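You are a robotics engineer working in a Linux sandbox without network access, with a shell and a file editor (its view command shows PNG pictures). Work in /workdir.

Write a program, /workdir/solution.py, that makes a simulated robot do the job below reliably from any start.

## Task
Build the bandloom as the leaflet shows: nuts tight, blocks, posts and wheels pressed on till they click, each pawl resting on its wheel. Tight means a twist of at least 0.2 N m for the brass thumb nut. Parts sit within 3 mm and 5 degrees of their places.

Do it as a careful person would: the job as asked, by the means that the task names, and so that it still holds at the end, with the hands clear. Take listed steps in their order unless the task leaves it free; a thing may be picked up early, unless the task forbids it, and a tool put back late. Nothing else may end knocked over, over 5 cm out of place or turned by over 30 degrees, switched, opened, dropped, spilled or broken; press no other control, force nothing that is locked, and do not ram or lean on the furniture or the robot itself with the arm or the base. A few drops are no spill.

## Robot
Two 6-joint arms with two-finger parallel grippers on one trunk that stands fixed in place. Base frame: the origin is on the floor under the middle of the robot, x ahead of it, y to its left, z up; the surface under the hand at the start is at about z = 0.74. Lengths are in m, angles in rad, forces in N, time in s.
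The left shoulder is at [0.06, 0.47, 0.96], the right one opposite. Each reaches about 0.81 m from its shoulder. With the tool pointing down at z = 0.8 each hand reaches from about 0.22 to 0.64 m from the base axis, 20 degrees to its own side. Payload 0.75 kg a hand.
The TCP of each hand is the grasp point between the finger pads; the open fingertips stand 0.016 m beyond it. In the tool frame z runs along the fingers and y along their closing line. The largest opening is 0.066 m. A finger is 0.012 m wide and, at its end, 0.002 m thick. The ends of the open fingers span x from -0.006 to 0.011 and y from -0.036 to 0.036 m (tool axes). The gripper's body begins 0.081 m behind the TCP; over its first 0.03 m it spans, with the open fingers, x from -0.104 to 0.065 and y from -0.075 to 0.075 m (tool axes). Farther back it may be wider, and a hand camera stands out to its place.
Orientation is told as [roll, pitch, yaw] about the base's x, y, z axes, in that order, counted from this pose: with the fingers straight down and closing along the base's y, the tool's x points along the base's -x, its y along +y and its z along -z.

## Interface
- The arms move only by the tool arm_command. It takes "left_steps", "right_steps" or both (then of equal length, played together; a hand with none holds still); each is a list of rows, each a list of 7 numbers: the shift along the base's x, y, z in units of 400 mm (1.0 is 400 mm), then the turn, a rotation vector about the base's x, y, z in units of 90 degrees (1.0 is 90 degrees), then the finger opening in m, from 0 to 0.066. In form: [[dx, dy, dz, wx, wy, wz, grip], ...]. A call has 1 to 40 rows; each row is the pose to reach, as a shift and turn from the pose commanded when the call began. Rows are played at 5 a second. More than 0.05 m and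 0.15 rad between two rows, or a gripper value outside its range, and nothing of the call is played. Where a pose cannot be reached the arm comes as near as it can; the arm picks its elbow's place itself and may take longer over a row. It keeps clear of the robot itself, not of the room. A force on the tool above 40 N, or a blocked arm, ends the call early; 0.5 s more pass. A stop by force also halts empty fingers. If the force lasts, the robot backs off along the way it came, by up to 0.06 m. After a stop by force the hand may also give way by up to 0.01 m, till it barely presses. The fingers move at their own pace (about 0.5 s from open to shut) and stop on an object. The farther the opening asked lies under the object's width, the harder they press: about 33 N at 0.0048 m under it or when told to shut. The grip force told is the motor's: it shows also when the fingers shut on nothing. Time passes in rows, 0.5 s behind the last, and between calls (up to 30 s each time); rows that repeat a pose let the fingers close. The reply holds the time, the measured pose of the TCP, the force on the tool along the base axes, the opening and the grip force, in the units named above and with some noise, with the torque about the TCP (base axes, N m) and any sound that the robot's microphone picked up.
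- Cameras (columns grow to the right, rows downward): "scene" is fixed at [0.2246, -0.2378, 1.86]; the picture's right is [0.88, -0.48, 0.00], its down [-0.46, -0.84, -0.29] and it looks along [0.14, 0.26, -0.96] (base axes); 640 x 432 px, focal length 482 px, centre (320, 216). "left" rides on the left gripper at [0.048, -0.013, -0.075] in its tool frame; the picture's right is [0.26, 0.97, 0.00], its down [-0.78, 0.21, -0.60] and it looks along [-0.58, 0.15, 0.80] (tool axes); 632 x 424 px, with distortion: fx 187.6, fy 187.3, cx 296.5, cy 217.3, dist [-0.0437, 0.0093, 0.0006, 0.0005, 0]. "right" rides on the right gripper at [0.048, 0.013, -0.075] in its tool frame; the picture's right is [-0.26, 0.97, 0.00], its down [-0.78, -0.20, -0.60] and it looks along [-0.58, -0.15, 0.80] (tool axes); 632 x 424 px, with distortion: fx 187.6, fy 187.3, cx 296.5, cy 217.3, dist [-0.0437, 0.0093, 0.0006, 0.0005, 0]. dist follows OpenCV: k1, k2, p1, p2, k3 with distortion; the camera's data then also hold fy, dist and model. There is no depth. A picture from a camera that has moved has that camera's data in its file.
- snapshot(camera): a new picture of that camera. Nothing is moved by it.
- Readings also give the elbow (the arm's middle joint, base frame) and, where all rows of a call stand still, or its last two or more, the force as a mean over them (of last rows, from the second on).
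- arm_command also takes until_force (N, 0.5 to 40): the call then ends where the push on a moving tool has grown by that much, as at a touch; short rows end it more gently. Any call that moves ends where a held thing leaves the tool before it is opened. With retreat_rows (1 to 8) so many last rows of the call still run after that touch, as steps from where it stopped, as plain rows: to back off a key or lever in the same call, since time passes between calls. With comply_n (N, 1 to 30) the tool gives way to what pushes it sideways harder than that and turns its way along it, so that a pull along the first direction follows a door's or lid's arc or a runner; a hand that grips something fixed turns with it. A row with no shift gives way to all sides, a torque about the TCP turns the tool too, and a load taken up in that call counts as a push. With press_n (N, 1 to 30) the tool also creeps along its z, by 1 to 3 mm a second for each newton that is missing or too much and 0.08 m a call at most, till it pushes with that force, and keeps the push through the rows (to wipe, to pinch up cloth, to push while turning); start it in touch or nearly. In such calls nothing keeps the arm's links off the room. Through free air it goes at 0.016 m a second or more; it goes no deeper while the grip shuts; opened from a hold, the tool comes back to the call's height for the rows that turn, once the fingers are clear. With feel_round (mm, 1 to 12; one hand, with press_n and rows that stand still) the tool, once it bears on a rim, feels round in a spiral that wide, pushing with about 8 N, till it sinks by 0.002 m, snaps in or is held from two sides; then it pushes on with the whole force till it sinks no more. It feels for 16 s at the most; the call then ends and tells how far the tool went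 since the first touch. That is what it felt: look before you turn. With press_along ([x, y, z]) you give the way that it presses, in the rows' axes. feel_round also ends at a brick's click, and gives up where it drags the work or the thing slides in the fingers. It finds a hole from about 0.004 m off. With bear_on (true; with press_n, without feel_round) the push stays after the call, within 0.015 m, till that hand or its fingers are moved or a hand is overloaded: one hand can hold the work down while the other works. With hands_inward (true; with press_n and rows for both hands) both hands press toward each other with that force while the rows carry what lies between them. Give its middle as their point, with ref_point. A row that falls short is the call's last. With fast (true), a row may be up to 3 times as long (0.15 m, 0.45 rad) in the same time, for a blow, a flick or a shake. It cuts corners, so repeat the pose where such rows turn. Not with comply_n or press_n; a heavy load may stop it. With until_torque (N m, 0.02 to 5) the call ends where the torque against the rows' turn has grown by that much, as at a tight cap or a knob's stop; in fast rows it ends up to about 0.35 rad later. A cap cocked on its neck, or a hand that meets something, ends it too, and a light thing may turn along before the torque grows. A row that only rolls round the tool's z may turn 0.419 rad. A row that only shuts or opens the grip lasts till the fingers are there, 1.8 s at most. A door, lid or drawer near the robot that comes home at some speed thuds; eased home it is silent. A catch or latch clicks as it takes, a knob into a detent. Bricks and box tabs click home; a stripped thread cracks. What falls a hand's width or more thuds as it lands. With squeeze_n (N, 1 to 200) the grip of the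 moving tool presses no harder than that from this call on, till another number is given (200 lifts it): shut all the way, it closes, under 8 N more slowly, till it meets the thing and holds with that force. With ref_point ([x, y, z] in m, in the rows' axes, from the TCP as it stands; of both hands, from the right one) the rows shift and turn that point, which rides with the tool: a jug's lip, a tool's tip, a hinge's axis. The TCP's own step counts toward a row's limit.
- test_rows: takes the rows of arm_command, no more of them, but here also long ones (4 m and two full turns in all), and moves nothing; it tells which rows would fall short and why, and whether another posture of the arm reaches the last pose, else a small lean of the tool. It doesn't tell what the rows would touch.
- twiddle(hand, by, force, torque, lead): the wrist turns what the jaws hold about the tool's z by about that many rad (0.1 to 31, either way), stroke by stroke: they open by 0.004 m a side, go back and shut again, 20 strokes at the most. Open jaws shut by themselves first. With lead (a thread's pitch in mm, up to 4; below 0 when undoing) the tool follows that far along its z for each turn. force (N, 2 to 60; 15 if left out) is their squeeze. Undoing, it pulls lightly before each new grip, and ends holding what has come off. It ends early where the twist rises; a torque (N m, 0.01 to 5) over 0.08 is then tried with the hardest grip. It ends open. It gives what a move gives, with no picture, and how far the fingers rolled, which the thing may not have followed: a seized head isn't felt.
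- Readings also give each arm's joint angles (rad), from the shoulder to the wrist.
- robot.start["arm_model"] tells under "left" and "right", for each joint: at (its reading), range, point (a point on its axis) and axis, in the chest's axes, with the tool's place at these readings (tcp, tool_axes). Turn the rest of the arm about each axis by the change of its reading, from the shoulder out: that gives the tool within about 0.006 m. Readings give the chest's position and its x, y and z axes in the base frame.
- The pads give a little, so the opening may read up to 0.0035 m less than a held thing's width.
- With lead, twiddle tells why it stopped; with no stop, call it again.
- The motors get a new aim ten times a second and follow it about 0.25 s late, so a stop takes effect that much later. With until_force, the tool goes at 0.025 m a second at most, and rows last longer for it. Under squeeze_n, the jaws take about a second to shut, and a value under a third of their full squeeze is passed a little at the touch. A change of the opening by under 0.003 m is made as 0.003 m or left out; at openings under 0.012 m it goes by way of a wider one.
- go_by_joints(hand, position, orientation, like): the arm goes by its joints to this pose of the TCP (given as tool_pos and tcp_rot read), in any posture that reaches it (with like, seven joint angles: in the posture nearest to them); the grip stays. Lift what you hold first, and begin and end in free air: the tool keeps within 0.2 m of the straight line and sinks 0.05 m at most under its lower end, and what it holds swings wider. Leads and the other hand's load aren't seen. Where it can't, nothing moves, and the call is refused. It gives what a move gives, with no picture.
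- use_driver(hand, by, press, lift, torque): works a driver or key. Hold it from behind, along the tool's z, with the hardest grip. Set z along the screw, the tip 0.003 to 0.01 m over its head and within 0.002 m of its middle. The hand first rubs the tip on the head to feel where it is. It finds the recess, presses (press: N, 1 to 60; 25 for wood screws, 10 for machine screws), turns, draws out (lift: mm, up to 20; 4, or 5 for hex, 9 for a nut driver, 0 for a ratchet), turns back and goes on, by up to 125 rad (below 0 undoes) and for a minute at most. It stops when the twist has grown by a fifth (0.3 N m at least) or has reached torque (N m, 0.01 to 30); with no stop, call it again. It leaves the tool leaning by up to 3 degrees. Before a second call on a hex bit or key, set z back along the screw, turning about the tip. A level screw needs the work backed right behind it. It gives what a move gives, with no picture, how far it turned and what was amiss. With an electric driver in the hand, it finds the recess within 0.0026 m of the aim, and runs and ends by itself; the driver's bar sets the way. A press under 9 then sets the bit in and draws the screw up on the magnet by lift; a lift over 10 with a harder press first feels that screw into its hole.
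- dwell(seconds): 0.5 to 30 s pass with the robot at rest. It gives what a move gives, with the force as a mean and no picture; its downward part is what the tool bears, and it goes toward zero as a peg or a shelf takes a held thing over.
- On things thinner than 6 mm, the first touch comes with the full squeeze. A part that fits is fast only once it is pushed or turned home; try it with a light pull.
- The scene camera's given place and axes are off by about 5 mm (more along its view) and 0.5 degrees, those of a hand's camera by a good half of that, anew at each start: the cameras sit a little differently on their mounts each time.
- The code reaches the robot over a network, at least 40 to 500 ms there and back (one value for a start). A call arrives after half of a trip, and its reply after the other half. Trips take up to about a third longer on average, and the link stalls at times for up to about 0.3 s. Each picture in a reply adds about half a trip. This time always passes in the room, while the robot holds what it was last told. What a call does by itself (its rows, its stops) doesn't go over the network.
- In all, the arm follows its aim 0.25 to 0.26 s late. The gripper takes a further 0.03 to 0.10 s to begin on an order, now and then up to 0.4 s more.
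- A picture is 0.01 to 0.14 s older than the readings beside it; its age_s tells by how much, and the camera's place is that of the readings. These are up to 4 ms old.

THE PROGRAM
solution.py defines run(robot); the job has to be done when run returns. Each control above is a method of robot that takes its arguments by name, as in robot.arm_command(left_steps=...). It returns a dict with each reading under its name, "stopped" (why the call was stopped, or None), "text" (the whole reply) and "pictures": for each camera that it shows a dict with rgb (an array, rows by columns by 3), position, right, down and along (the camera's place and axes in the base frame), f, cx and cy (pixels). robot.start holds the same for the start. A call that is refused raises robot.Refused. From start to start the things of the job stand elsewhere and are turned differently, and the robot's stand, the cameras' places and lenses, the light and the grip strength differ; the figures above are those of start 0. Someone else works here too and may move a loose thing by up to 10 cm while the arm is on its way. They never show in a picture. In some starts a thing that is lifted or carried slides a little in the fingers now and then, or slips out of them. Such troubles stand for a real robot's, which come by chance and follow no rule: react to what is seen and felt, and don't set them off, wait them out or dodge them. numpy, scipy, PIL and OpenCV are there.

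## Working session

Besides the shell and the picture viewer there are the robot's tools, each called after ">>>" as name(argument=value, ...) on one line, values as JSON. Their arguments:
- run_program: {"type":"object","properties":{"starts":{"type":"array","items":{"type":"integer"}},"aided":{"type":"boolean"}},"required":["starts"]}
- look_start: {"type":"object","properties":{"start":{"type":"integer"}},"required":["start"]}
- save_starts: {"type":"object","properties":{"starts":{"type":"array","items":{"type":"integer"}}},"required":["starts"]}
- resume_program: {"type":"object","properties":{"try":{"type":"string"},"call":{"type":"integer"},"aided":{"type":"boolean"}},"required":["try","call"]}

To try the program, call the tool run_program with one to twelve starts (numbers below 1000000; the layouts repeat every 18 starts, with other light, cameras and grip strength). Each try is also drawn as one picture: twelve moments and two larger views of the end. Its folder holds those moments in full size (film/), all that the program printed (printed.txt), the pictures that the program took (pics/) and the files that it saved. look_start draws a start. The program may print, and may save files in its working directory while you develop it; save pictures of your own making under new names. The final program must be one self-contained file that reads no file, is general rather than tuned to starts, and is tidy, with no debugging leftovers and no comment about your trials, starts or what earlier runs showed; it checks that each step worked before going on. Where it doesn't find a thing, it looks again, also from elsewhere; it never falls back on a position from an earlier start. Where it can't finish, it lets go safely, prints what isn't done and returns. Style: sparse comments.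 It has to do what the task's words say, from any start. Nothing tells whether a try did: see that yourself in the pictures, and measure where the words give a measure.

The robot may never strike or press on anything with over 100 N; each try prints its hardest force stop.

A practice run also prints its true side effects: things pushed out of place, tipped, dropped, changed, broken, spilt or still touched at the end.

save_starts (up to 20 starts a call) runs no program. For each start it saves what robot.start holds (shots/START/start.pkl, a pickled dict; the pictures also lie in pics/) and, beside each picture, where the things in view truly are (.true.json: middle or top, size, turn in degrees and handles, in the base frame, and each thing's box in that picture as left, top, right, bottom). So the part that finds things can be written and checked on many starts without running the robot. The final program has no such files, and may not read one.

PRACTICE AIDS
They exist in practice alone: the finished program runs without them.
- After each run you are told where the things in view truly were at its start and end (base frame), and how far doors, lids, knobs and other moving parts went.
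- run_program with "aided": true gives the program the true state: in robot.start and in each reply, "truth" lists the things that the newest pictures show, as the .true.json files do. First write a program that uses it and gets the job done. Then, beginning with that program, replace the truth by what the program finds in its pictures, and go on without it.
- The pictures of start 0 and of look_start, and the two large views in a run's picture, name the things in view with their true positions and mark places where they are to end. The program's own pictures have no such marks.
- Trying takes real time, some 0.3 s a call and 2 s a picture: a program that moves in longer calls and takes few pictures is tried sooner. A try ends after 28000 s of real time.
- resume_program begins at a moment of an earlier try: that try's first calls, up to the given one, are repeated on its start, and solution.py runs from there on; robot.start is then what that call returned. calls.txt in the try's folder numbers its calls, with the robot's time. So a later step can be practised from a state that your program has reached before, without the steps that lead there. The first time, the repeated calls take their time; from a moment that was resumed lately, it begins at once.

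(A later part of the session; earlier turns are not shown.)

```bash
cd /workdir; cat src/k_build.py src/l_run.py
```

```text
# ---------------------------------------------------------------- building

TIGHT = 0.26


class Builder(Hands):
    drags = 0

    def stretch(self, T):
        """How awkward the places on a base at these poses are for the arms."""
        places = [goal for goal in self.goals if goal.kind in (NUT, BOBBIN, *PRESSED)]
        far = self.far(apply(T, [goal.T[:3, 3] for goal in places]))
        return ((far - [0.56 if goal.kind is NUT else 0.585 for goal in places]).clip(0) ** 2) @ [20000 if goal.kind is NUT else 600 for goal in places]

    def beside(self, T, things, margin):
        """For each pose of the base, which of the things are nearer than the margin to its outline or to the wheels' way."""
        def distance(P):
            x, y, z = np.moveaxis(P, -1, 0)
            return np.maximum(abs(x) - PLATE.shape.hi[0], np.maximum(y, -y - 0.055 * (z > 0.025)) - PLATE.shape.hi[1]).min(-1)

        return np.array([distance(apply(inv(T), apply(t.T, t.shape.skin(0.01)))) < margin for t in things])

    def site_base(self):
        """Drags the base by a pin to where the arms reach its places, and clears the ground there first."""
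        mat = self.things[0]
        for _ in range(12):
            self.take_stock()
            small = [t for t in self.loose() if t.shape.radius < 0.06]
            fixed = [t for t in self.things[1:] if t not in small + self.loom]
            ways, best = grid(*[np.arange(-12, 13) * 0.01] * 2, [0]), (np.inf,)
            for x, y, _, h in PINS[:6]:
                pin = np.array([x, y, h]) * MM
                path = dragged(self.base.T, pin, ways, 0.1)
                corners = apply(inv(mat.T) @ path[-1], PLATE.shape.corners)
                overhang = np.maximum(mat.shape.lo - corners, corners - mat.shape.hi)[..., :2].max((1, 2)).clip(0)
                near = self.beside(path[-1], small, 0.02) | self.beside(path[2], small, 0.005)
                cost = (self.stretch(path[-1]) + 0.7 * near.sum(0) + (overhang / 0.01) ** 2 + 4 * np.linalg.norm(ways, axis=1) + ways.any(1) * (0.7 + 2 * self.drags + 0.5 * (h < 20))
                        + 9 * (self.beside(path[-1], fixed, 0.012) | self.beside(path[2], fixed, 0.004)).sum(0)
                        + 99 * ways.any(1) * (norm((apply(self.base.T, pin) - self.arms[0].shoulder)[:2]) > 0.66))
                i = np.argmin(cost)
                if cost[i] < best[0]:
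                    best = cost[i], pin, ways[i], path[:, i], [t for t, close in zip(small, near[:, i]) if close]
            _, pin, way, path, blocking = best
            log('say', 'site', best[0], mm(pin, 0), mm(way, 0), 'stretch', self.stretch(self.base.T), self.stretch(path[-1]), [t.kind.name for t in blocking])  #dbg
            if blocking:
                self.put_aside(blocking[0], [(PLATE.shape, T @ at_mm(y=y)) for T in path[[2, -1]] for y in (0, -55)])
            elif way.any():
                self.drag(pin, way)
                self.drags += 1
            else:
                return
            log('checkpoint', self, 'site')  #dbg

    def drag(self, pin, way):
        arm, start = self.arms[0], apply(self.base.T, pin - 0.007 * EZ * (pin[2] > 0.02) - 0.006 * EZ * (pin[2] < 0.02))
        self.park(self.other(arm))
        out = unit((start - arm.shoulder) * (1, 1, 0))
        options = [pose(expm(np.cross(out, EZ) * tilt) @ expm(EZ * heading(out)) @ DOWN, start) @ pose(p=-TIP) for tilt in (0, 0.2, 0.4, 0.6)]
        T = next(T for T in options if slack(arm.joints(moved(T, np.array([0 * way, way, 0.03 * EZ])))).min() > 0.1)
        G = inv(self.base.T) @ T
        self.travel(arm, T @ shift(z=-BACK), 0.02)
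        self.look(arm)
        self.reach(arm, self.base, G)
        arm.set_grip(0)
        before = arm.tool()
        if arm.gap > 0.003:
            self.line(arm, moved(before, way), 0.005, push=unit(way) * 6)
            way = (arm.tool() - before)[:3, 3] * (1, 1, 0)
            self.base.T = dragged(self.base.T, pin, way[None], 0.1, 30)[-1, 0]
        self.back_off(arm, 0.01)
        self.line(arm, moved(arm.tool(), 0.04 * EZ), grip=WIDEST)
        self.find_loom(arm.snapshot(), 0.024)
        self.look(arm)

    def insert(self, arm, goal, place):
        """Puts the held part to its place, given in the base's frame, searching under a light push where it sticks."""
        def tool(out, aside=0.0, spin=0.0):
            motion = np.concatenate(np.broadcast_arrays(aside - np.multiply.outer(out, way), np.multiply.outer(spin, way)), -1)
            return nudged(self.base.T @ aim, motion) @ inv(arm.hold)

        def off():
            return diff(inv(self.base.T) @ arm.held.T, aim)

        def left():
            return -off()[:3] @ goal.way

        def go(out, free):
            self.line(arm, tool(out), 0.002)
            arm.steer(self.base.T[:3, :3] @ (off()[:3] * free))
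            log('say', '  tap', mm(off()), arm.force)  #dbg

        def spiral(out):
            s, start = np.linspace(0, 1, 38), self.rng.uniform(0, 2 * PI)
            angles, size = 16 * s + start, np.minimum(6 * s, 1.2 - 1.2 * s)
            aside = np.outer(np.cos(angles), self.base.T[:3, 0]) + np.outer(np.sin(angles), np.cross(way, self.base.T[:3, 0]))
            spin = min(0.06, 0.004 / goal.kind.shape.radius) * np.sin(27 * s + start) * (upright and goal.kind not in (NUT, BOBBIN))
            arm.sweep(arm.joints(tool(out - stride * (0.35 + 0.45 * s), 0.7 * stride * size[:, None] * aside, size * spin)), np.zeros(3))
            self.check(arm)

        def enter():
            """Taps the part in as far as it goes. Tells whether that is far enough, and in the right place."""
            while (out := left()) > 0.2 * stride:
                go(max(out - stride, -stride / 2), across)
                if left() > out - 0.4 * stride:
                    break
            if left() < goal.play:
                self.look(arm)
                log('say', '  in', mm(off()))  #dbg
            return left() < goal.play and not astray()

        def astray():
            return norm((inv(self.base.T) @ arm.held.T - place)[:3, 3] * across * (1, 0.4 if goal.slides else 1, 1)) > 0.0032

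        way, upright, across = self.base.T[:3, :3] @ goal.way, goal.way[2] < 0, 1 - abs(goal.way)
        aim, stride = place, 0.008 if upright else 0.005
        self.park(self.other(arm))
        self.travel(arm, tool(goal.depth + 0.014))
        self.look(arm)
        self.watch(arm, np.array([arm.tool(), tool(goal.depth / 2), tool(-0.003), tool(0.0) @ shift(z=-BACK)]))
        for attempt in range(12):
            if attempt % 3 == 0 or astray() and left() < goal.depth - 0.003:
                out = goal.depth if attempt == 0 or astray() else left()
                self.line(arm, moved(arm.tool(), (left() - out - 0.004) * way), 0.005)
                self.look(arm)
                aim = moved(place, self.rng.normal(0, 0.0012 * (attempt > 3), 3) * across)
                self.settle(arm, tool(out + 0.002), 0.0006, 4)
                log('say', '  hover', mm(off()))  #dbg
            else:
                spiral(left())
                self.look(arm)
                log('say', '  spiral', mm(off()), arm.force)  #dbg
            if enter():
                break
        else:
            self.line(arm, moved(arm.tool(), (left() - goal.depth - 0.014) * way))
            raise Mishap(f'the {goal.kind.name} does not go in')
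        aim = place
        for again in range(2 * goal.slides):
            out = left() + 0.002
            for _ in range(5):
                if abs(off()[1]) > 0.001 and not self.listen(goal):
                    go(out, EY)
            if goal.kind is HEDDLE:
                return go(0.0, EY)
            if self.press(arm, goal, 24, left() + 0.003) or again:
                return
            self.look(arm)

    def put_in(self, goal):
        """Brings a part to the goal and lets it go there. Returns the arm that did it."""
        if not self.held and not self.loose(goal.kind):
            self.search([goal.kind])
        if not self.held and not self.loose(goal.kind):
            raise Mishap(f'no {goal.kind.name} is to be found')
        try:
            arm, T = self.fetch(self.held or self.loose(goal.kind), lambda planner: goal.station(planner, self.base, self.room()))
        except Stuck:
            self.make_way(goal)
            raise
        self.insert(arm, goal, inv(self.base.T) @ T)
        log('checkpoint', self, 'inserted ' + goal.kind.name)  #dbg
        return self.release(arm, goal)

    def make_way(self, goal):
        """When no grasp will do: looks again, then moves the part, and in turn with that what lies near it or its place."""
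        thing = self.rng.choice(self.held or self.loose(goal.kind))
        near = [t for t in self.loose() if t is not thing and max(overlap(t, thing), overlap(t, Thing(goal.kind, self.base.T @ goal.T))) > -0.03]
        if not self.failures and not self.held:
            thing.lost = True
            self.duds.append(thing.centre)
        else:
            self.put_aside(self.rng.choice(near) if near and self.failures % 3 == 0 and not self.held else thing)

    def release(self, arm, goal):
        goal.thing, arm.held.T = arm.held, self.base.T @ goal.T
        self.loom.append(goal.thing)
        self.let_go(arm)
        return arm

    def sight(self, goal, views):
        """Fits the goal's part to the views, near its place. Tells whether they show it there."""
        thing, way = goal.thing, self.base.T[:3, :3] @ goal.way
        scenery, along = [t for t in self.scenery() if t is not thing], np.outer(way, way)
        prior = spread((0.001, 0.02)) + block_diag(0.003 ** 2 * along, 0.06 ** 2 * along)
        starts = [y * EY - out * goal.way for y in (0, -0.004, 0.004)[:1 + 2 * goal.slides] for out in (0, 0.004, 0.008, 0.012)]
        found = fittest(fitted(thing, self.base.T @ moved(goal.T, start), views, scenery, prior) for start in starts)
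        sharpen(found, views, scenery, prior)
        thing.T, thing.fit = found.T, found.fit
        log('say', '  sight', len(views), '%.2f' % thing.fit)  #dbg
        return goal.admits(inv(self.base.T) @ thing.T) and thing.fit > (0.47 if len(views) < 3 else 0.42)

    def inspect(self, goal, arm=None):
        """Makes sure that the goal's part is in its place: by its click, by the hand that is there, else from several sides."""
        xy, z = np.split(apply(self.base.T @ goal.T, goal.kind.centre), [2])
        if not (goal.kind in PRESSED and self.listen(goal) or arm and self.sight(goal, self.look(arm))
                or self.sight(goal, self.gather(xy - 0.03, xy + 0.03, 4, max(MAT + 0.11, z[0] + 0.05), z[0]))):
            self.disown(goal)
            raise Mishap(f'the {goal.kind.name} is not in its place')

    def disown(self, goal):
        self.loom.remove(goal.thing)
        goal.thing.lost, goal.thing, goal.done, goal.clicked = True, None, False, False

    def place(self, goal):
        self.take_stock()
        stray = [t for t in self.loose(goal.kind) if not goal.thing and not self.held and norm((t.T - self.base.T @ goal.T)[:3, 3]) < 0.01]
        if stray and goal.presses < 3 and goal.admits(inv(self.base.T) @ stray[0].T):
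            goal.thing = stray[0]
            self.loom.append(goal.thing)
        else:
            self.inspect(goal, None if goal.thing else self.put_in(goal))
        if goal.kind is NUT:
            self.screw(goal)
        elif goal.kind is PAWL:
            with contextlib.suppress(Blocked):
                self.bed(goal)
        if not self.listen(goal) and goal.kind in PRESSED:
            self.press_home(goal)
        goal.done, goal.thing.T = True, self.base.T @ goal.T
        log('checkpoint', self, 'placed ' + goal.kind.name)  #dbg

    def listen(self, goal):
        """Whether the goal's part has clicked in; a pop casts doubt on its neighbours too."""
        for sound in self.heard:
            for other in self.goals if sound == 'pop' else ():
                if other.kind in PRESSED and norm((other.T - goal.T)[:3, 3]) < 0.06:
                    other.done = other.clicked = False
            goal.clicked = sound != 'pop'
        self.heard.clear()
        return goal.clicked

    def press(self, arm, goal, limit, depth):
        """Pushes straight down, harder and harder, until the part snaps in or gives way, and then only lightly."""
        start, force, aside, last = arm.tool(), 4, np.zeros(3), 0.0
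        while force < 58 and not (self.listen(goal) or arm.stopped or force > 8 and arm.force[2] > limit + 8 * (force < 36)):
            miss = (arm.tool() - start)[:3, 3]
            if miss[2] < -depth:
                break
            force += 4 if last - miss[2] < 0.001 else 1
            aside, last = np.clip(aside - 0.5 * miss * (1, 1, 0), -0.003, 0.003), miss[2]
            arm.play([arm.pushing(arm.joints(moved(start, aside + last * EZ)), -force * EZ)] * 3)
            log('say', '  press', force, mm(diff(inv(self.base.T) @ arm.tool(), inv(self.base.T) @ start)[:3]), arm.force)  #dbg
        arm.play(np.linspace(arm.aim, arm.pushing(arm.q, -4 * EZ), 4)[1:])
        return self.listen(goal)

    def approach(self, places, gap, leans):
        """Takes the hand that suits best to just behind one of the fingertips' poses, given in the base's frame, leaning if need be.

        Returns the arm and the tool's pose at that place.
        """
        def cost(arm, G, lean):
            T = self.base.T @ G
            reach = awkwardness(arm.joints(np.array([T, T @ shift(z=-BACK)]))).max() + norm(lean) ** 2
            return reach + tightness(room.clearance(hand_solids(T @ shift(z=-0.006), gap), 0.01)) if reach < np.inf else reach

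        room = self.room()
        options = [(arm, place @ pose(expm(lean)) @ flip @ pose(p=-TIP), lean)
                   for place, arm, flip, lean in itertools.product(places, self.arms, HALF_TURN, np.array(leans))]
        arm, G, lean = min(options, key=lambda option: cost(*option))
        log('say', '  approach', arm.side, '%.2f' % cost(arm, G, lean), lean, mm(apply(G, TIP), 0))  #dbg
        if cost(arm, G, lean) == np.inf:
            raise Blocked('no hand gets to the place')
        self.park(self.other(arm))
        self.travel(arm, self.base.T @ G @ shift(z=-BACK), gap)
        self.look(arm)
        return arm, G

    def pinch(self, places, gap):
        """Pinches a part against the side's wall. Returns the arm that did it."""
        arm, G = self.approach(places, gap, np.outer(np.arange(-3, 4) * 0.27, EY))
        self.reach(arm, self.base, G)
        arm.set_grip(0)
        log('say', '  pinch', mm(arm.gap), arm.squeeze, mm(diff(inv(self.base.T) @ arm.tool(), G)))  #dbg
        self.back_off(arm, gap - 2 * SPARE)
        return arm

    def press_home(self, goal):
        """Pinches a wheel on; or pushes a block or a post down with the fingertips, after pinching it flush with the wall."""
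        x, y, z = goal.T[:3, 3]
        if goal.kind is WHEEL:
            arm = self.pinch([pose(expm(-0.27 * s * EZ) @ DOWN, (x + 0.0165 * s, y - 0.0065, z + 0.003)) for s in (np.sign(x), -np.sign(x))], WIDEST)
        else:
            if goal.presses or goal.aside > 0.0015:
                arm = self.pinch([pose(DOWN, (x + s * (0.006 if goal.kind is BLOCK else 0.009), y, z - 0.005)) for s in (1, -1)], 0.032)
                self.line(arm, moved(arm.tool(), 0.75 * goal.kind.shape.hi[2] * EZ))
            place = pose(expm(PI / 2 * EZ * (goal.kind is POST)) @ DOWN, (x, y, z + goal.kind.shape.hi[2] + max(goal.out, 0.002) + 0.004))
            arm, G = self.approach([place], 0.015 if goal.kind is POST else 0.003, LEANS[:17])
            self.reach(arm, self.base, G)
            self.line(arm, moved(arm.tool(), -0.004 * EZ), 0.002)
            self.press(arm, goal, 33, 0.012)
            self.line(arm, arm.tool() @ shift(z=-BACK))
        goal.presses += 1
        self.inspect(goal, arm)
        if not self.listen(goal) and (goal.out > 0.0012 or goal.presses < 2):
            if goal.presses % 3 == 0:
                self.disown(goal)
            raise Mishap(f'the {goal.kind.name} does not click')

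    def bed(self, goal):
        """Pinches a pawl up to the wall if it stands off, and turns the wheel on until the pawl drops between two teeth."""
        x, y, z = goal.T[:3, 3]
        for attempt in range(5):
            if goal.out > 0.0018 and attempt % 3 == 0:
                arm = self.pinch([pose(DOWN, (x + 0.011 * np.sign(x), y + 0.006, z - 0.004))], 0.05)
            elif goal.spin * np.sign(x) > 0.06:
                arm, G = self.approach(pose(expm(np.outer((1.1, 1.57, 2), EZ)) @ DOWN, (x + 0.052 * np.sign(x), y - 0.002, z - 0.008)), 0.0, LEANS)
                self.reach(arm, self.base, G)
                self.line(arm, moved(arm.tool(), -0.013 * EZ), 0.002)
                self.line(arm, arm.tool() @ shift(z=-BACK - 0.013))
            else:
                return
            self.inspect(goal, arm)

    def screw(self, goal):
        """Runs the nut down its stud, stroke by stroke, and near the end in short steps while watching the twist."""
        def joints(rolls, height=0.0):
            level = pose(DOWN, (self.base.T @ goal.T)[:3, 3] + (thread + height) * EZ)
            return arm.joints(level @ turn(EZ, rolls - arm.joints(level)[5]) @ pose(p=-TIP))

        nut, thread, idle, twist, misses = goal.thing, np.clip(goal.out, 0, 0.006), [0.1], 0.0, 0
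        arm, _ = self.approach([pose(DOWN, goal.T[:3, 3] + 0.013 * EZ)], 0.032, [(0, 0, 0)])
        for _ in range(14):
            arm.glide([joints(arm.q[5], 0.013)], grip=0.032)
            arm.roll(-2.8)
            nut.T = self.base.T @ goal.T @ shift(z=thread)
            self.look(arm)
            arm.glide([joints(-2.8, 0.006), joints(-2.8)], 0.004)
            arm.settle(joints(-2.8), 0.001)
            arm.set_grip(0)
            gap, start, roll = arm.gap, apply(arm.tool(), TIP), -2.8
            misses += abs(gap - 0.025) > 0.003
            while abs(gap - 0.025) < 0.003 and roll < 2.75 and twist < TIGHT and arm.gap > 0.023 and norm(apply(arm.tool(), TIP) - start) < 0.006:
                step = min(0.08 if twist > 0.07 else 0.28 if thread < 0.003 else 5.6, 2.8 - roll)
                path, roll = joints(np.linspace(roll, roll + step, int(step / 0.14) + 2)), roll + step
                turned = arm.sweep(path, -6 * EZ, **{'until_torque': 0.2} if step > 1 else {})
                twist = arm.torque[2] - np.median(idle) if turned else max(twist, 0.1)
                idle += [arm.torque[2]] if turned and twist < 0.07 else []
                log('say', '  twist', '%.2f %.2f' % (arm.q[5], twist), mm(apply(inv(arm.tool()), nut.T[:3, 3])), mm(arm.gap)) if twist > 0.07 or step > 1 else 0  #dbg
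                if not turned:
                    break
            thread = max(thread - (arm.q[5] + 2.8) / (2 * PI) * MM, 0.0)
            arm.glide([arm.q])
            arm.set_grip(0.032)
            if twist >= TIGHT or misses > 1:
                break
        self.line(arm, arm.tool() @ shift(z=-BACK))
        self.inspect(goal, arm)
        if twist < TIGHT or goal.out > 0.003:
            raise Mishap('the nut does not come tight')


# ---------------------------------------------------------------- the job

class Job(Builder):
    def persist(self, action, *details, keep=None, tries=8):
        """Repeats the action until it works; a part of the kind to keep may stay in the hand for one more try."""
        self.shunned = []
        for self.failures in range(tries):
            self.trying = None
            try:
                self.get_clear()
                for thing in self.held:
                    if thing.kind is not keep or self.failures % 3 == 2:
                        self.put_aside(thing)
                return action(*details)
            except Exception as error:
                trouble = error
                self.shunned += [] if self.trying is None else [self.trying]
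                log('mishap', error)  #dbg
        raise Mishap(trouble)

    def get_clear(self):
        """Draws a hand back from whatever it has run into or lost."""
        for arm in self.arms:
            if arm.stopped and arm.stopped != 'out of reach':
                self.line(arm, moved(arm.tool(), 0.02 * EZ) if arm.held else arm.tool() @ shift(z=-BACK))
            if arm.stopped or arm.held:
                arm.set_grip(arm.grip)
                self.check(arm)

    def review(self):
        """Makes sure that the parts which only lie in their places are still there."""
        self.take_stock()
        views = self.gather(self.base.T[:2, 3] - 0.14, self.base.T[:2, 3] + 0.14, 6, MAT + 0.15)
        for goal in self.goals:
            log('review', self, goal, views)  #dbg
            if goal.kind in (PAWL, BOBBIN, HEDDLE):
                goal.done = self.sight(goal, views) and goal.out < 0.003 and abs(goal.spin) < 0.08

    def complete(self):
        while todo := [goal for goal in self.goals if not goal.done]:
            self.persist(self.place, todo[0], keep=todo[0].kind)

    def prepare(self):
        self.persist(self.survey, tries=3)
        log('checkpoint', self, 'survey')  #dbg
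        with contextlib.suppress(Mishap):
            self.persist(self.site_base, tries=4)

    def build(self):
        self.complete()
        with contextlib.suppress(Mishap):
            self.persist(self.review, tries=2)
        self.complete()

    def withdraw(self):
        self.persist(lambda: [self.park(arm) for arm in self.arms], tries=6)


def run(robot):
    job = Job(robot)
    try:
        job.prepare()
        job.build()
    except Mishap as trouble:
        print('Gave up:', trouble)
    with contextlib.suppress(Mishap):
        job.withdraw()
    undone = [goal.kind.name for goal in job.goals if not goal.done]
    print('Not done: ' + ', '.join(undone) if undone else 'The bandloom is built.')
```

```bash
cd /workdir; cat src/d_arm.py src/i_eyes.py
```

```text
# ---------------------------------------------------------------- arms

LOW = np.array([-2.2, -1.7, 0.55, -2.3, 0.25, -3.0])
HIGH = np.array([2.2, 1.15, 2.8, 2.3, 2.1, 3.0])
SOFTNESS = np.array([2.7, 2.65, 2.75, 7.0, 7.5, 20.0]) * 1e-3
DOWN = np.diag([-1.0, 1.0, -1.0])
ELBOW, FORE, HAND = np.array([0.06, 0, 0.3]), 0.3, 0.2

# What is calibrated: joint offsets, the arm's foot, the camera's mount, and flex under weight.
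SPREAD = np.array([25, 12, 8, 50, 28, 45, 3, 3, 3, 6, 8, 4, 0.6, 0.6, 0.6, 1.5, 2, 1.5, 0, 1, 2.5, 2, 2, 0]) * 1e-3 + 1e-7


def links(q):
    """Poses of the upper arm, the forearm, the wrist and the tool, seen from the shoulder."""
    upper = turn(EZ, q[..., 0]) @ turn(EY, q[..., 1])
    fore = upper @ pose(p=ELBOW) @ turn(EY, q[..., 2])
    wrist = fore @ shift(z=FORE) @ turn(EZ, q[..., 3])
    return upper, fore, wrist, wrist @ turn(EY, q[..., 4]) @ turn(EZ, q[..., 5]) @ shift(z=HAND)


def jacobian(q):
    upper, fore, wrist, tool = (T[..., :3, :] for T in links(q))
    axes = np.stack([upper[..., 1] * 0 + EZ, upper[..., 1], fore[..., 1], fore[..., 2], wrist[..., 1], tool[..., 2]], -2)
    points = np.stack([T[..., 3] for T in (upper, upper, fore, wrist, wrist, wrist)], -2)
    return np.swapaxes(np.concatenate([np.cross(axes, tool[..., None, :, 3] - points), axes], -1), -1, -2)


def weight_torques(q, load=0.0):
    a, b = q[..., 1], q[..., 1] + q[..., 2]
    c4, s4, c5, s5 = np.cos(q[..., 3]), np.sin(q[..., 3]), np.cos(q[..., 4]), np.sin(q[..., 4])
    hand = 0.7 + 2 * load
    elbow = (3.7 + 3 * load) * np.sin(b) + hand * (np.sin(b) * c5 + np.cos(b) * s5 * c4)
    shoulder = elbow + (21.2 + 10 * load) * (0.06 * np.cos(a) + 0.3 * np.sin(a))
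    return np.stack([0 * a, shoulder, elbow, -hand * np.sin(b) * s5 * s4, hand * (np.sin(b) * c5 * c4 + np.cos(b) * s5), 0 * a], -1)


def joints_for(T):
    """The joint angles for tool poses seen from the shoulder; out of reach, the elbow is straight."""
    w = T[..., :3, 3] - HAND * T[..., :3, 2]
    upper, lean = norm(ELBOW), np.arctan2(ELBOW[0], ELBOW[2])
    bend = np.arccos(np.clip(((w * w).sum(-1) - upper ** 2 - FORE ** 2) / (2 * upper * FORE), -1, 1))
    q1 = np.arctan2(w[..., 1], w[..., 0])
    q2 = np.arctan2(np.hypot(w[..., 0], w[..., 1]), w[..., 2]) - np.arctan2(FORE * np.sin(bend), upper + FORE * np.cos(bend)) - lean
    c1, s1, c, s = (f(a)[..., None] for a in (q1, q2 + bend + lean) for f in (np.cos, np.sin))
    out = c1 * T[..., 0, :3] + s1 * T[..., 1, :3]
    x, y, z = c * out - s * T[..., 2, :3], c1 * T[..., 1, :3] - s1 * T[..., 0, :3], s * out + c * T[..., 2, :3]
    return np.stack([q1, q2, bend + lean, np.arctan2(y[..., 2], x[..., 2]), np.arccos(np.clip(z[..., 2], -1, 1)),
                     np.arctan2(z[..., 1], -z[..., 0])], -1)


def slack(q):
    """How far the joints are from their nearest limit."""
    return np.minimum(q - LOW, HIGH - q).min(-1)


class Arm:
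    """One arm. q holds its joint readings, aim the joint angles that it is told to keep."""

    def __init__(self, robot, side, heard):
        self.robot, self.side, self.sign, self.heard = robot, side, 1 if side == 'left' else -1, heard
        self.senses = np.array([-self.sign, 1, 1, -self.sign, 1, -self.sign])
        model = robot.start['arm_model'][side]
        self.shoulder = np.array(robot.start['chest position']) + model['point'][1]
        self.errors, self.usual = np.zeros((2, len(SPREAD)))
        self.grip, self.bias = WIDEST, np.eye(4)
        self.held, self.hold, self.width, self.load = None, None, 0.0, 0.0
        self.edges, self.adrift, self.watching = np.zeros((2, 6)), 0.0, False
        self.read(robot.start)
        self.lens = View(robot.start['pictures'][side])
        self.mount = inv(links(self.q)[3]) @ moved(self.lens.T, -self.shoulder)
        self.aim = self.q + self.lead(self.q, 0)

    def read(self, reply):
        key = self.side + '_'
        q = np.delete(reply[key + 'joint angles'], 2) * self.senses
        told = pose(Rotation.from_euler('xyz', reply[key + 'tcp_rot']).as_matrix() @ DOWN, reply[key + 'tool_pos'] - self.shoulder)
        weights = np.r_[[8.0] * 3, [1.0] * 3]
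        A, b = np.r_[jacobian(q) * weights[:, None], np.eye(6)], np.r_[diff(told, links(q)[3]) * weights, np.zeros(6)]
        self.q = q + np.linalg.lstsq(A, b, rcond=None)[0]
        self.gap, self.squeeze = reply[key + 'finger_gap'], reply[key + 'grasp_force']
        self.force, self.torque = np.array(reply[key + 'contact_force']), np.array(reply[key + 'ft_torque'])
        self.stopped = reply['stopped'] or ('out of reach' if 'hand out of reach' in reply['text'] else None)
        self.heard += re.findall('snap|click|pop', ' '.join(re.findall('heard:(.*)', reply['text'])))

    def foot(self, errors):
        return self.bias @ pose(expm(errors[9:12]), self.shoulder + errors[6:9])

    def frames(self, q, errors=None):
        e = self.errors if errors is None else errors
        return [self.foot(e) @ T for T in links(q + e[:6] + e[18:] * weight_torques(q, self.load))]

    def tool(self, q=None):
        return self.frames(self.q if q is None else q)[3]

    def solids(self, q=None):
        upper, fore, _, tool = self.frames(self.q if q is None else q)
        held = [(self.held.shape, tool @ self.hold)] if self.held else []
        return held + hand_solids(tool, self.gap) + [(FOREARM, fore), (UPPER_ARM, upper)]

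    def eye(self, errors=None):
        """The camera's pose in the tool's frame."""
        return nudged(self.mount, (self.errors if errors is None else errors)[12:18])

    def camera(self, q, errors=None):
        return self.frames(q, errors)[3] @ self.eye(errors)

    def joints(self, T):
        q = joints_for(inv(self.foot(self.errors)) @ T) - self.errors[:6]
        return q - self.errors[18:] * weight_torques(q, self.load)

    def lead(self, q, way):
        """How far the aim has to lie from q against weight, and against friction when the joints move that way."""
        torque = weight_torques(q, self.load)
        friction = (np.array([5.2, 2.0, 7.3, 2.6, 1.4, 3.8]) + np.array([0, 1.35, 0, 0, 0, 0]) * abs(torque)) * 1e-3
        return -SOFTNESS * torque + way * friction + (self.edges[0] * (1 - way) + self.edges[1] * (1 + way)) / 2

    def pushing(self, q, force):
        """The aim with which the tool pushes so hard at q."""
        give = SOFTNESS * (jacobian(q)[:3].T @ force)
        return q + self.lead(q, np.clip(give / 0.003, -1, 1)) + give

    def play(self, aims, grip=None, widest_turn=0.142, **how):
        """Sends the arm along the aims, one row each."""
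        self.grip = self.grip if grip is None else float(np.clip(grip, 0, WIDEST))
        T = links(np.array([self.aim, *aims]))[3]
        steps = np.linalg.norm(diff(T[1:], T[:-1]).reshape(-1, 2, 3), axis=2) / (0.047, widest_turn)
        aims = np.concatenate([np.linspace(a, b, int(n) + 2)[1:] for a, b, n in zip([self.aim, *aims], aims, steps.max(1))])
        for i in range(0, len(aims), 40):
            part = aims[i:i + 40]
            rows = diff(links(part)[3], links(self.aim)[3]) / np.r_[[0.4] * 3, [PI / 2] * 3]
            reply = self.robot.arm_command(**{self.side + '_steps': np.c_[rows, np.full(len(rows), self.grip)].tolist()}, **how)
            self.read(reply)
            self.aim = part[-1]
            log('play', self.side, self.aim, self.q, reply)  #dbg
            if self.stopped:
                self.aim, self.adrift = self.q + self.lead(self.q, 0), 1.0
                return False
        return True

    def go_by_joints(self, q):
        """Also makes the aim known again after the robot has changed it by itself."""
        aim = q + self.lead(q, 0)
        T = links(aim)[3]
        try:
            self.read(self.robot.go_by_joints(
                hand=self.side, position=(T[:3, 3] + self.shoulder).tolist(), like=np.insert(aim * self.senses, 2, 0).tolist(),
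                orientation=Rotation.from_matrix(T[:3, :3] @ DOWN).as_euler('xyz').tolist()))
        except self.robot.Refused:
            return self.glide([q])
        self.aim, self.adrift = aim, 0.0
        return True

    def glide(self, path, speed=0.04, rest=True, push=np.zeros(3), **how):
        """Follows joint waypoints, at most `speed` a row, and stops with friction made good; push is a force to end with."""
        q, aims, way = self.q, [], np.zeros(6)
        for goal, speed in zip(path, np.broadcast_to(speed, len(path))):
            probe = links(q + np.linspace(0, 1, 9)[:, None] * (goal - q))[3]
            step = diff(probe[1:], probe[:-1]) * 8
            n = max(np.linalg.norm(step[:, :3], axis=1).max() / speed, np.linalg.norm(step[:, 3:], axis=1).max() / min(0.12, 8 * speed))
            way = np.clip((goal - q) / 0.0006, -1, 1)
            qs = q + np.linspace(0, 1, int(n) + 2)[1:, None] * (goal - q)
            aims += list(qs + self.lead(qs, way))
            aims.append(aims[-1])
            q = goal
        if push.any():
            aims += list(np.linspace(aims[-1], self.pushing(q, push), int(norm(push) / 4) + 2)[1:])
        aims += [aims[-1]] * (1 + push.any())
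        if rest:
            aims += list(np.linspace(aims[-1], q + self.lead(q, 0), int(norm(push) / 15) + 2)[1:])
        self.way = way
        log('glide', self.side, self.q, q, way, aims[-1], push, self.load)  #dbg
        return self.play(aims, **how)

    def settle(self, goal, tolerance=0.0008, tries=3):
        """Creeps to joint angles in free air, learning the joints' friction on the way."""
        for _ in range(tries):
            miss = diff(links(goal)[3], links(self.q)[3])
            if norm(miss[:3]) < tolerance and norm(miss[3:]) < 12 * tolerance:
                return True
            self.glide([goal], 0.004)
            self.learn(goal)
        return False

    def learn(self, goal):
        short = np.clip(goal - self.q, -0.01, 0.01)
        self.aim, self.adrift = self.aim - 0.7 * self.adrift * short, 0.5 * self.adrift
        self.edges = np.clip(self.edges + 0.2 * short * np.clip([0.2 - self.way, 0.2 + self.way], 0.2, 1) * abs(self.way), -0.006, 0.006)

    def steer(self, miss):
        """Shifts all later aims against a miss of the tool, as far as it exceeds the usual scatter."""
        step = unit(miss) * np.clip(0.7 * (norm(miss) - 0.0007), 0, 0.002)
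        self.aim = self.aim + np.linalg.solve(jacobian(self.q), np.r_[step, 0, 0, 0])
        self.adrift = max(self.adrift, min(1.0, 300 * norm(step)))

    def roll(self, to):
        """Turns the last joint alone."""
        rolls = np.linspace(self.aim[5], to, int(abs(to - self.aim[5]) / 0.38) + 2)
        return self.play([np.r_[self.aim[:5], x] for x in np.r_[rolls[1:], to]], widest_turn=0.41)

    def sweep(self, path, force, **how):
        """Follows close joint waypoints, one a row, with a steady push."""
        way = np.clip(np.gradient(path, axis=0) / 0.0002, -1, 1)
        aims = path + self.lead(path, way) + SOFTNESS * (force @ jacobian(path)[:, :3])
        return self.play([*aims[1:], aims[-1]], **how)

    def set_grip(self, gap, **how):
        return self.play([self.aim] * 3, gap, **how)

    def snapshot(self):
        view = View(self.robot.snapshot(camera=self.side)['pictures'][self.side])
        view.arm, view.gap = self, self.gap
        view.q = self.q = joints_for(moved(view.T, -self.shoulder) @ inv(self.mount))
        return self.locate(view)

    def shows(self, T, P):
        """Which points the camera shows past the open hand from each of the tool's poses, and the rays to them."""
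        lens = copy.copy(self.lens)
        lens.T = self.eye()
        lens.cover(hand_solids(np.eye(4), WIDEST)[1:])
        X = apply(np.float32(inv(T @ lens.T)), np.float32(P))
        uv = lens.lens(X)
        inside = ((uv > 12) & (uv < lens.size - 12)).all(-1) & (X[..., 2] > 0.4 * np.linalg.norm(X, axis=2))
        return inside & ~lens.covered.ravel()[lens.cells(uv)], np.float32(P) - np.float32(T @ lens.T)[:, None, :3, 3]

    def locate(self, view):
        view.T, view.covered = self.camera(view.q), np.zeros_like(view.covered)
        view.cover([(RAIL, self.tool(view.q))] + hand_solids(self.tool(view.q), view.gap)[1:])
        return view


# ---------------------------------------------------------------- moving about and looking

LEANS = [(0, 0, 0)] + [(t * np.cos(a), t * np.sin(a), 0) for t in (0.3, 0.6, 0.85) for a in np.arange(8) * PI / 4]
STANCES = (expm(LEANS)[:, None] @ ROUND[::2, :3, :3] @ DOWN).reshape(-1, 3, 3)
RESTING, HELD = (0.001, 0.001, 0.0004, 0.02, 0.02, 0.04), (0.0015, 0.0003, 0.0012, 0.02, 0.05, 0.02)
NEAR, FAR = np.array([0.24, -0.56]), np.array([0.77, 0.84])


class Mishap(Exception):
    """Something did not go as meant."""


class Stuck(Mishap):
    """No grasp will do."""


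class Blocked(Mishap):
    """No route will do."""


class Eyes:
    """The arms with their cameras, and what is known of the table. The mat is the first of the things."""

    def __init__(self, robot):
        self.robot, self.heard = robot, []
        self.arms = [Arm(robot, side, self.heard) for side in ('left', 'right')]
        self.things, self.loom, self.still, self.duds, self.scene = [], [], [], [], None
        self.rng, self.failures, self.trying, self.shunned = np.random.default_rng(0), 0, None, []

    @property
    def base(self):
        return self.loom[0]

    @property
    def held(self):
        return [arm.held for arm in self.arms if arm.held][:1]

    def other(self, arm):
        return self.arms[arm.sign > 0]

    def loose(self, kind=None):
        return [t for t in self.things if t.kind in ([kind] if kind else KINDS) and t not in self.loom and not t.in_hand]

    def room(self, *without, arm=None, floor=TABLE):
        return Room([t for t in self.things if t not in without and not t.in_hand], self.other(arm).solids() if arm else (), floor)

    def scenery(self):
        return self.things + [Thing(LIMBS[shape], T) for arm in self.arms for shape, T in [(RAIL, arm.tool())] + hand_solids(arm.tool(), arm.gap)[1:]]

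    def check(self, arm):
        """After a move: notes where the held part is, and whether it is still there."""
        thing = arm.held
        if thing:
            thing.T = arm.tool() @ arm.hold
            if arm.gap < 0.6 * arm.width or 'left the tool' in str(arm.stopped):
                thing.T = rested(thing.kind, thing.T, self.things)
                arm.held, arm.load, arm.stopped, thing.in_hand, thing.lost = None, 0.0, 'empty', False, True
                raise Mishap(f'the {thing.kind.name} slipped out')
        if arm.stopped:
            raise Mishap(f'the {arm.side} arm stopped: {arm.stopped}')

    def travel(self, arm, T, grip=None, floor=TABLE):
        arm.bias, arm.gap, arm.watching = np.eye(4), arm.gap if grip is None else grip, False
        path = route(arm, arm.joints(T), self.room(arm=arm, floor=floor))
        if path is None:
            raise Blocked(f'no way for the {arm.side} arm')
        arm.glide(path, grip=grip)
        self.check(arm)
< truncated lines 301-331 >
...olids(np.eye(4), WIDEST)])
        R, own = STANCES[self.rng.integers(len(STANCES), size=4000)], spots[np.argsort(-arm.sign * spots[:, 1])[:len(spots) * 3 // 5 + 1]]
        xy = own[self.rng.integers(len(own), size=len(R)), :2] + self.rng.normal(0, 0.04, (len(R), 2))
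        T = pose(R, np.c_[xy, height + 0.02 - (R[:, 2] @ hand.T).min(1) + self.rng.exponential(0.03, len(R)) * (height < 0.82)])
        T = T[(slack(arm.joints(T)) > 0.08) & (T[:, 0, 3] > 0.24)][:1200]
        shown, rays = arm.shows(T, spots)
        far = np.linalg.norm(rays, axis=2)
        worth = shown * (0.02 - rays[..., 2]) / far * (0.2 / far.clip(0.12)) ** 2 * min(1, len(spots) / 100 + 0.2)
        room, q, novelty = self.room(arm=arm), arm.joints(T), np.full(len(T), 1.5)
        self.park(self.other(arm))
        while len(views) < count and novelty.any():
            i = np.argmax((1 - np.exp(-worth)) @ np.exp(-seen) * novelty ** variety + 1e-9 * novelty)
            novelty[i] = 0
            if room.clearance(hand_solids(T[i], WIDEST), 0.025) >= 0.025:
                self.travel(arm, T[i], WIDEST, height)
                views.append(arm.snapshot())
                seen += worth[i] * views[-1].open_to(spots, [t.solid for t in self.loom])
                novelty = np.minimum(novelty, np.linalg.norm((q - q[i]) * (1, 1, 1, 1, 1.3, 0.5), axis=1))
        self.park(arm, height)
        return views

    def survey(self):
        """Finds the mat and the base, calibrates the arms by them, and finds the parts."""
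        for arm in self.arms:
            arm.go_by_joints(arm.joints(pose(expm(-1.1 * arm.sign * EZ) @ DOWN, (0.18, 0.23 * arm.sign, 1.0))))
        scene = self.scene = self.overview()
        mat, plate, leaflet = find_layout(scene)
        self.things = [mat, leaflet]
        spots = apply(mat.T, grid(np.arange(-0.17, 0.18, 0.04), np.arange(-0.43, 0.46, 0.04), [0.005]))
        seen, views = np.zeros(len(spots)), []
        for arm in self.arms:
            own = self.tour(arm, spots, 6, 0.86, seen, 1)
            fit_mount(arm, own)
            align_roughly(arm, [arm.locate(v) for v in own], scene, mat, plate)
            views += own
        mat, plate, _ = find_layout([scene] + [v.arm.locate(v) for v in views])
        for sigmas in ((9, 8, 7, 6, 5, 4), (4, 3, 3, 2, 2, 1.5)):
            calibrate(self.arms, [v.arm.locate(v) for v in views], scene, [mat, plate], [plate], sigmas)
        log('say', 'survey fits %.2f %.2f' % (rate(mat, views, [plate]), rate(plate, views, [])))  #dbg
        if min(rate(mat, views, [plate]), rate(plate, views, [])) < 0.47:
            raise Mishap('the pictures do not agree on the mat and the base')
        self.loom = [max((Thing(BASE, T) for T in plate.T @ HALF_TURN), key=lambda base: rate(base, views, []))]
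        self.things = [mat, leaflet, self.base] + [Thing(kind, mat.T @ T) for kind, T in FITTINGS]
        spots = apply(mat.T, grid(np.arange(-0.21, 0.24, 0.04), np.arange(-0.53, 0.66, 0.04), [0.005]))
        spots = spots[level_at(self.things, spots) < MAT + 0.005]
        seen = np.zeros(len(spots))
        views += self.tour(self.arms[1], spots[spots[:, 1] < mat.T[1, 3] + 0.1], 8, 0.835)
        views += self.tour(self.arms[0], spots[spots[:, 1] > mat.T[1, 3] - 0.1], 5, 0.86)
        for sigmas in ((3, 2, 2, 1.5, 1.2, 1), (3, 2.5, 2, 1.5, 1.5, 1.2)):
            calibrate(self.arms, views, scene, [mat, self.base] + [t for t in self.loose() if t.fit > 0.52], self.things, sigmas)
            for thing, (_, T) in zip(self.things[3:], FITTINGS):
                thing.T = mat.T @ T
            self.things = [t for t in self.things if t.merit > 0.05]
            for thing in self.loose():
                refine(thing, best_views(views + [scene], thing, self.things, 6)[0], self.things)
            find(KINDS[1:], views + [scene], self.things, NEAR, FAR)
        for thing in self.loose():
            thing.lost = thing.merit < 0.04
        if self.lacking():
            self.search(self.lacking())
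        self.still = self.loose()
        log('survey', self, views)  #dbg

    def find_loom(self, view, reach):
        """Seeks the loom within the reach of where it was, and moves it if it fits clearly better elsewhere."""
        def fitted(motion):
            loom = [Thing(t.kind, motion @ t.T) for t in self.loom]
            count, fit = adjust([(view, t) for t in loom[:3]], [loom], spread(FLAT), (4, 3, 2, 2, 1.5, 1.2), others + loom)[2].T
            return count @ fit / (count.sum() + 20), loom

        centre, others = pose(p=self.base.T[:3, 3]), [t for t in self.scenery() if t not in self.loom]
        step = 0.012 if hasattr(view, 'arm') else reach
        motions = (pose(p=box_of(reach, step))[:, None] @ centre @ turn(EZ, np.arange(-7, 8) * reach) @ inv(centre)).reshape(-1, 4, 4)
        shifts = box_of(step / 2, 0.003)
        i, j = best_of(sum(edge_scores(view, t.shape, motions @ t.T, shifts, 3, 80) for t in self.loom[:3]))
        (kept, near), (fit, far) = fitted(np.eye(4)), fitted(moved(motions[i], shifts[j]))
        loom = far if fit > kept + 0.05 else near
        log('say', '  loom fit %.2f %.2f' % (kept, fit), mm(diff(loom[0].T, self.base.T)))  #dbg
        if hasattr(view, 'arm') or abs(loom[0].T - self.base.T)[:2].max(0) @ (0.15, 0, 0, 1) > 0.004:
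            for thing, found in zip(self.loom, loom):
                thing.T = found.T

    def align(self, views, *free):
        """Fits the views, the loom and the free things to one another. Returns how well the loom fits."""
        marks = [t for t in self.things if t.kind in (SHEET, BASE) or t in free or t.kind in KINDS and not t.in_hand and not t.lost
                 and min(norm(t.centre - v.T[:3, 3]) for v in views) < 0.12 + t.shape.radius]
        prior = spread(*[(0.0015, 0.006)] * len(views), (0.001, 0.001, 0.0002, 0.001, 0.001, 0.005), *[RESTING] * len(free))
        fits = adjust([(v, t) for t in marks for v in views], [[v] for v in views] + [self.loom] + [[t] for t in free], prior,
                      (3, 2.5, 2, 1.5, 1.2, 1), self.scenery())[2].reshape(len(marks), len(views), 2)
        for thing, (count, fit) in zip(marks, np.swapaxes(fits, 1, 2)):
            thing.fit = count @ fit / (count.sum() + 8)
        log('look', self, views, marks)  #dbg
        count, fit = fits[[t in self.loom[:3] for t in marks]].reshape(-1, 2).T
        log('say', '  loom %d %.2f' % (count.sum(), count @ fit / (count.sum() + 1)))  #dbg
        return (count @ fit + 30) / (count.sum() + 30)

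    def watch(self, arm, tools):
        """Takes the idle hand to where it sees the held part from another side, and is clear of the working arm at these poses."""
        idle, shape, n = self.other(arm), arm.held.shape, 15000
        room = Room([t for t in self.things if not t.in_hand], [solid for U in tools for solid in arm.solids(arm.joints(U))])
        P = apply(tools[1] @ arm.hold, self.rng.choice(shape.skin(shape.radius / 5), 40))
        R = expm(self.rng.normal(0, (0.7, 0.7, 0), (n, 3))) @ expm(self.rng.uniform(-PI, PI, (n, 1)) * EZ) @ DOWN
        spots = apply(idle.eye(), unit(self.rng.uniform((-0.8, -0.7, 1), (0.8, 0.7, 1), (n, 3))) * self.rng.uniform(0.11, 0.3, (n, 1)))
        T = pose(R, P.mean(0) - (R @ spots[..., None])[..., 0])
        T = T[(slack(idle.joints(T)) > 0.1) & (T[:, 2, 2] < -0.2) & (T[:, 0, 3] > 0.22)]
        outline = apply(T, np.r_[PALM_POINTS, grid([0], (-0.04, 0.04), (-0.03, 0.016))])
        gaps = KDTree(room.middles).query(outline, distance_upper_bound=0.05)[0]
        T = T[np.minimum(gaps, outline[..., 2] - MAT).min(1) > 0.036]
        shown, rays = idle.shows(T, P)
        worth = shown * np.sum(np.cross(unit(rays), unit(P - (tools[1] @ arm.eye())[:3, 3])) ** 2, -1) / np.sum(rays ** 2, -1).clip(0.02)
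        screens = [t.solid for t in self.loom if overlap(t, arm.held) > -0.15] + arm.solids(arm.joints(tools[1]))[1:-1]
        best = 2.0, None
        for i in np.argsort(-worth.mean(1))[:150]:
            if worth[i].mean() > best[0]:
                hidden = np.any([screen.hides(apply(inv(U), P), apply(inv(U), P[0] - rays[i, 0]), -0.001) for screen, U in screens], 0)
                merit = np.mean(worth[i] * ~hidden)
                if merit > best[0] and room.clearance(hand_solids(T[i], WIDEST) + idle.solids(idle.joints(T[i]))[-2:-1], 0.025) >= 0.025:
                    best = merit, T[i]
        log('say', '  watch', len(T), '%.1f' % best[0], best[1] is not None and (mm(apply(best[1], idle.eye()[:3, 3]) - P.mean(0), 0), 'lean %.2f' % angle(best[1][:3, 2], -EZ)))  #dbg
        if best[1] is not None:
            with contextlib.suppress(Blocked):
                self.travel(idle, best[1], WIDEST)
                view = self.picture(idle)
                before = view.T
                fits = adjust([(view, t) for t in self.loom], [[view]], spread((0.003, 0.012)), (7, 6, 5, 4, 3, 2, 1.5, 1.2), self.scenery())[2]
                idle.bias, idle.watching = view.T @ inv(before), fits[:, 0] @ fits[:, 1] > 0.42 * (fits[:, 0].sum() + 10)
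                log('say', '  witness %d %.2f' % (fits[:, 0].sum(), fits[:, 0] @ fits[:, 1] / (fits[:, 0].sum() + 10)), mm(diff(view.T, before)))  #dbg

    def picture(self, arm):
        """A picture from the hand's camera, with what the other arm hides marked in it."""
        view = arm.snapshot()
        view.cover([solid for solid in self.other(arm).solids() if solid[0] in (PALM, FOREARM)])
        return view

    def look(self, arm, *free):
        """Takes pictures, and corrects by them where the hand is, the free things, and the part in the hand."""
        views = [self.picture(a) for a in (arm, self.other(arm)) if a is arm or a.watching]
        before = [t.T for t in views + list(free)]
        if self.align(views, *free) < 0.42:
            for t, T in zip(views + list(free), before):
                t.T = T
            self.find_loom(views[0], 0.024)
            self.align(views, *free)
        for view, T in zip(views, before):
            view.arm.bias = view.T @ inv(T) @ view.arm.bias
        for thing in free:
            sharpen(thing, views, self.scenery(), spread(RESTING))
        if arm.held:
            self.look_in_hand(arm, views)
        return views

    def look_in_hand(self, arm, views):
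        """Fits the held part to the views; if they do not bear it out, tries how it may have slid in the fingers."""
        def possible(found):
            return found.shape.distance(apply(inv(found.T) @ tool, [TIP - 0.005 * EZ]))[0] < 0.005 and max(overlap(found, t) for t in self.loom) < 0.004

        thing, tool, scenery, sigmas = arm.held, arm.tool(), self.scenery(), (6, 5, 4, 3, 2, 1.5, 1.2, 1)
        R, T = tool[:3, :3], tool @ arm.hold
        motion = np.block([[R, np.cross(R.T, apply(T, thing.kind.centre) - apply(tool, TIP)).T], [0 * R, R]])
        prior = motion @ spread(HELD) @ motion.T
        found = fitted(thing, T, views, scenery, prior, sigmas)
        if found.fit < 0.57:
            turns = grid((0, -0.2, 0.2) if thing.kind.round or thing.kind is PAWL else (0,), np.arange(-0.64, 0.65, 0.08), [0])
            poses = tool @ pose(expm(turns), TIP) @ pose(p=-TIP) @ arm.hold
            shifts = grid(np.arange(-5, 6), [0], np.arange(-5, 6)) * 0.0025 @ R.T
            scores = sum(edge_scores(view, thing.shape, poses, shifts, 3, 80) for view in views)
            slid = [fitted(thing, moved(poses[i], shifts[np.argmax(scores[i])]), views, scenery, prior, sigmas) for i in np.argsort(-scores.max(1))[:5]]
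            found = fittest([found] + [t for t in slid if t.fit > found.fit + 0.12 / len(views) and possible(t)])
        thing.T, thing.fit = thing.kind.nearest(found.T, T), found.fit
        sharpen(thing, views, scenery, prior)
        log('hold', self, views, diff(inv(tool) @ thing.T, arm.hold), thing.fit)  #dbg
        arm.hold = inv(tool) @ thing.T

    def lacking(self):
        return [kind for kind in KINDS if sum(t.kind is kind for t in self.things) < kind.count]

    def gather(self, lo, hi, count, height, level=MAT + 0.02):
        """About so many pictures of the level between two corners, each arm taking those on its side."""
        spots, views = grid(*[np.linspace(a, b, int((b - a) / 0.04) + 2) for a, b in zip(lo, hi)], [level]), []
        for arm in self.arms:
            side = (spots[:, 1] - 0.03) * arm.sign
            own = spots[side > -0.08 if hi[1] - lo[1] > 0.15 else np.full(len(side), side.mean() > 0)]
            views += self.tour(arm, own, int(np.ceil(count * len(own) / len(spots))), height) if len(own) else []
        for view in views:
            self.align([view])
        return views

    def search(self, kinds):
        """Looks over the whole table for the lacking parts of these kinds."""
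        find(kinds, self.gather(NEAR, FAR, 12, MAT + 0.1) + [self.overview()], self.things, NEAR - 0.05, FAR + 0.05, 0.3, self.duds)
        log('say', 'search', [(t.kind.name, t.centre, round(t.merit, 2)) for t in self.things[-2:] if t.kind in kinds])  #dbg

    def refind(self, thing):
        """Seeks a lost thing where it was, then farther round; till then it stays an obstacle."""
        kind, views, others = thing.kind, [], [t for t in self.things if t is not thing]
        for reach, count, doubt, level in ((0.02, 4, 0, thing.centre[2]), (0.11, 5, 0.1, MAT + 0.02)):
            lo, hi = (np.clip(thing.centre[:2] + sign * (reach + kind.shape.radius / 2), NEAR, FAR) for sign in (-1, 1))
            views += self.gather(lo, hi, count, level + 0.055 + kind.shape.radius / 4, level)
            more = others[:]
            find([kind], views + [self.overview()], more, lo - 0.05, hi + 0.05, doubt, self.duds)
            options = more[len(others):] + seek_near(thing, views, others)
            log('say', 'refind', kind.name, reach, [(t.centre, round(t.fit, 2), round(t.merit, 2)) for t in options])  #dbg
            if options:
                self.things = others + [fittest(options)]
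                return
        self.things = others
        self.search([kind])

    def take_stock(self):
        """With both hands out of the way, sees what has moved since the last time, and finds whatever is lost."""
        for arm in self.arms:
            self.park(arm)
        old, self.scene = self.scene, self.overview()
        self.find_loom(self.scene, 0.04)
        change = (tones(cv2.blur(self.scene.rgb, (2, 2))) - tones(cv2.blur(old.rgb, (2, 2)))) / np.float32([0.14, 0.1, 0.35])
        for thing in self.loose():
            P = apply(thing.T, thing.shape.skin(0.004))
            P = P[self.scene.open_to(P, in_front(old, thing, self.things)) & old.open_to(P)]
            if len(P) and thing in self.still and np.mean(abs(sample(change, old.project(P))).max(1) > 1) > 0.45:
                thing.lost = True
        for thing in [t for t in self.loose() if t.lost and not self.held]:
            log('say', 'lost', thing.kind.name, thing.centre)  #dbg
            self.refind(thing)
        self.still = self.loose()
```

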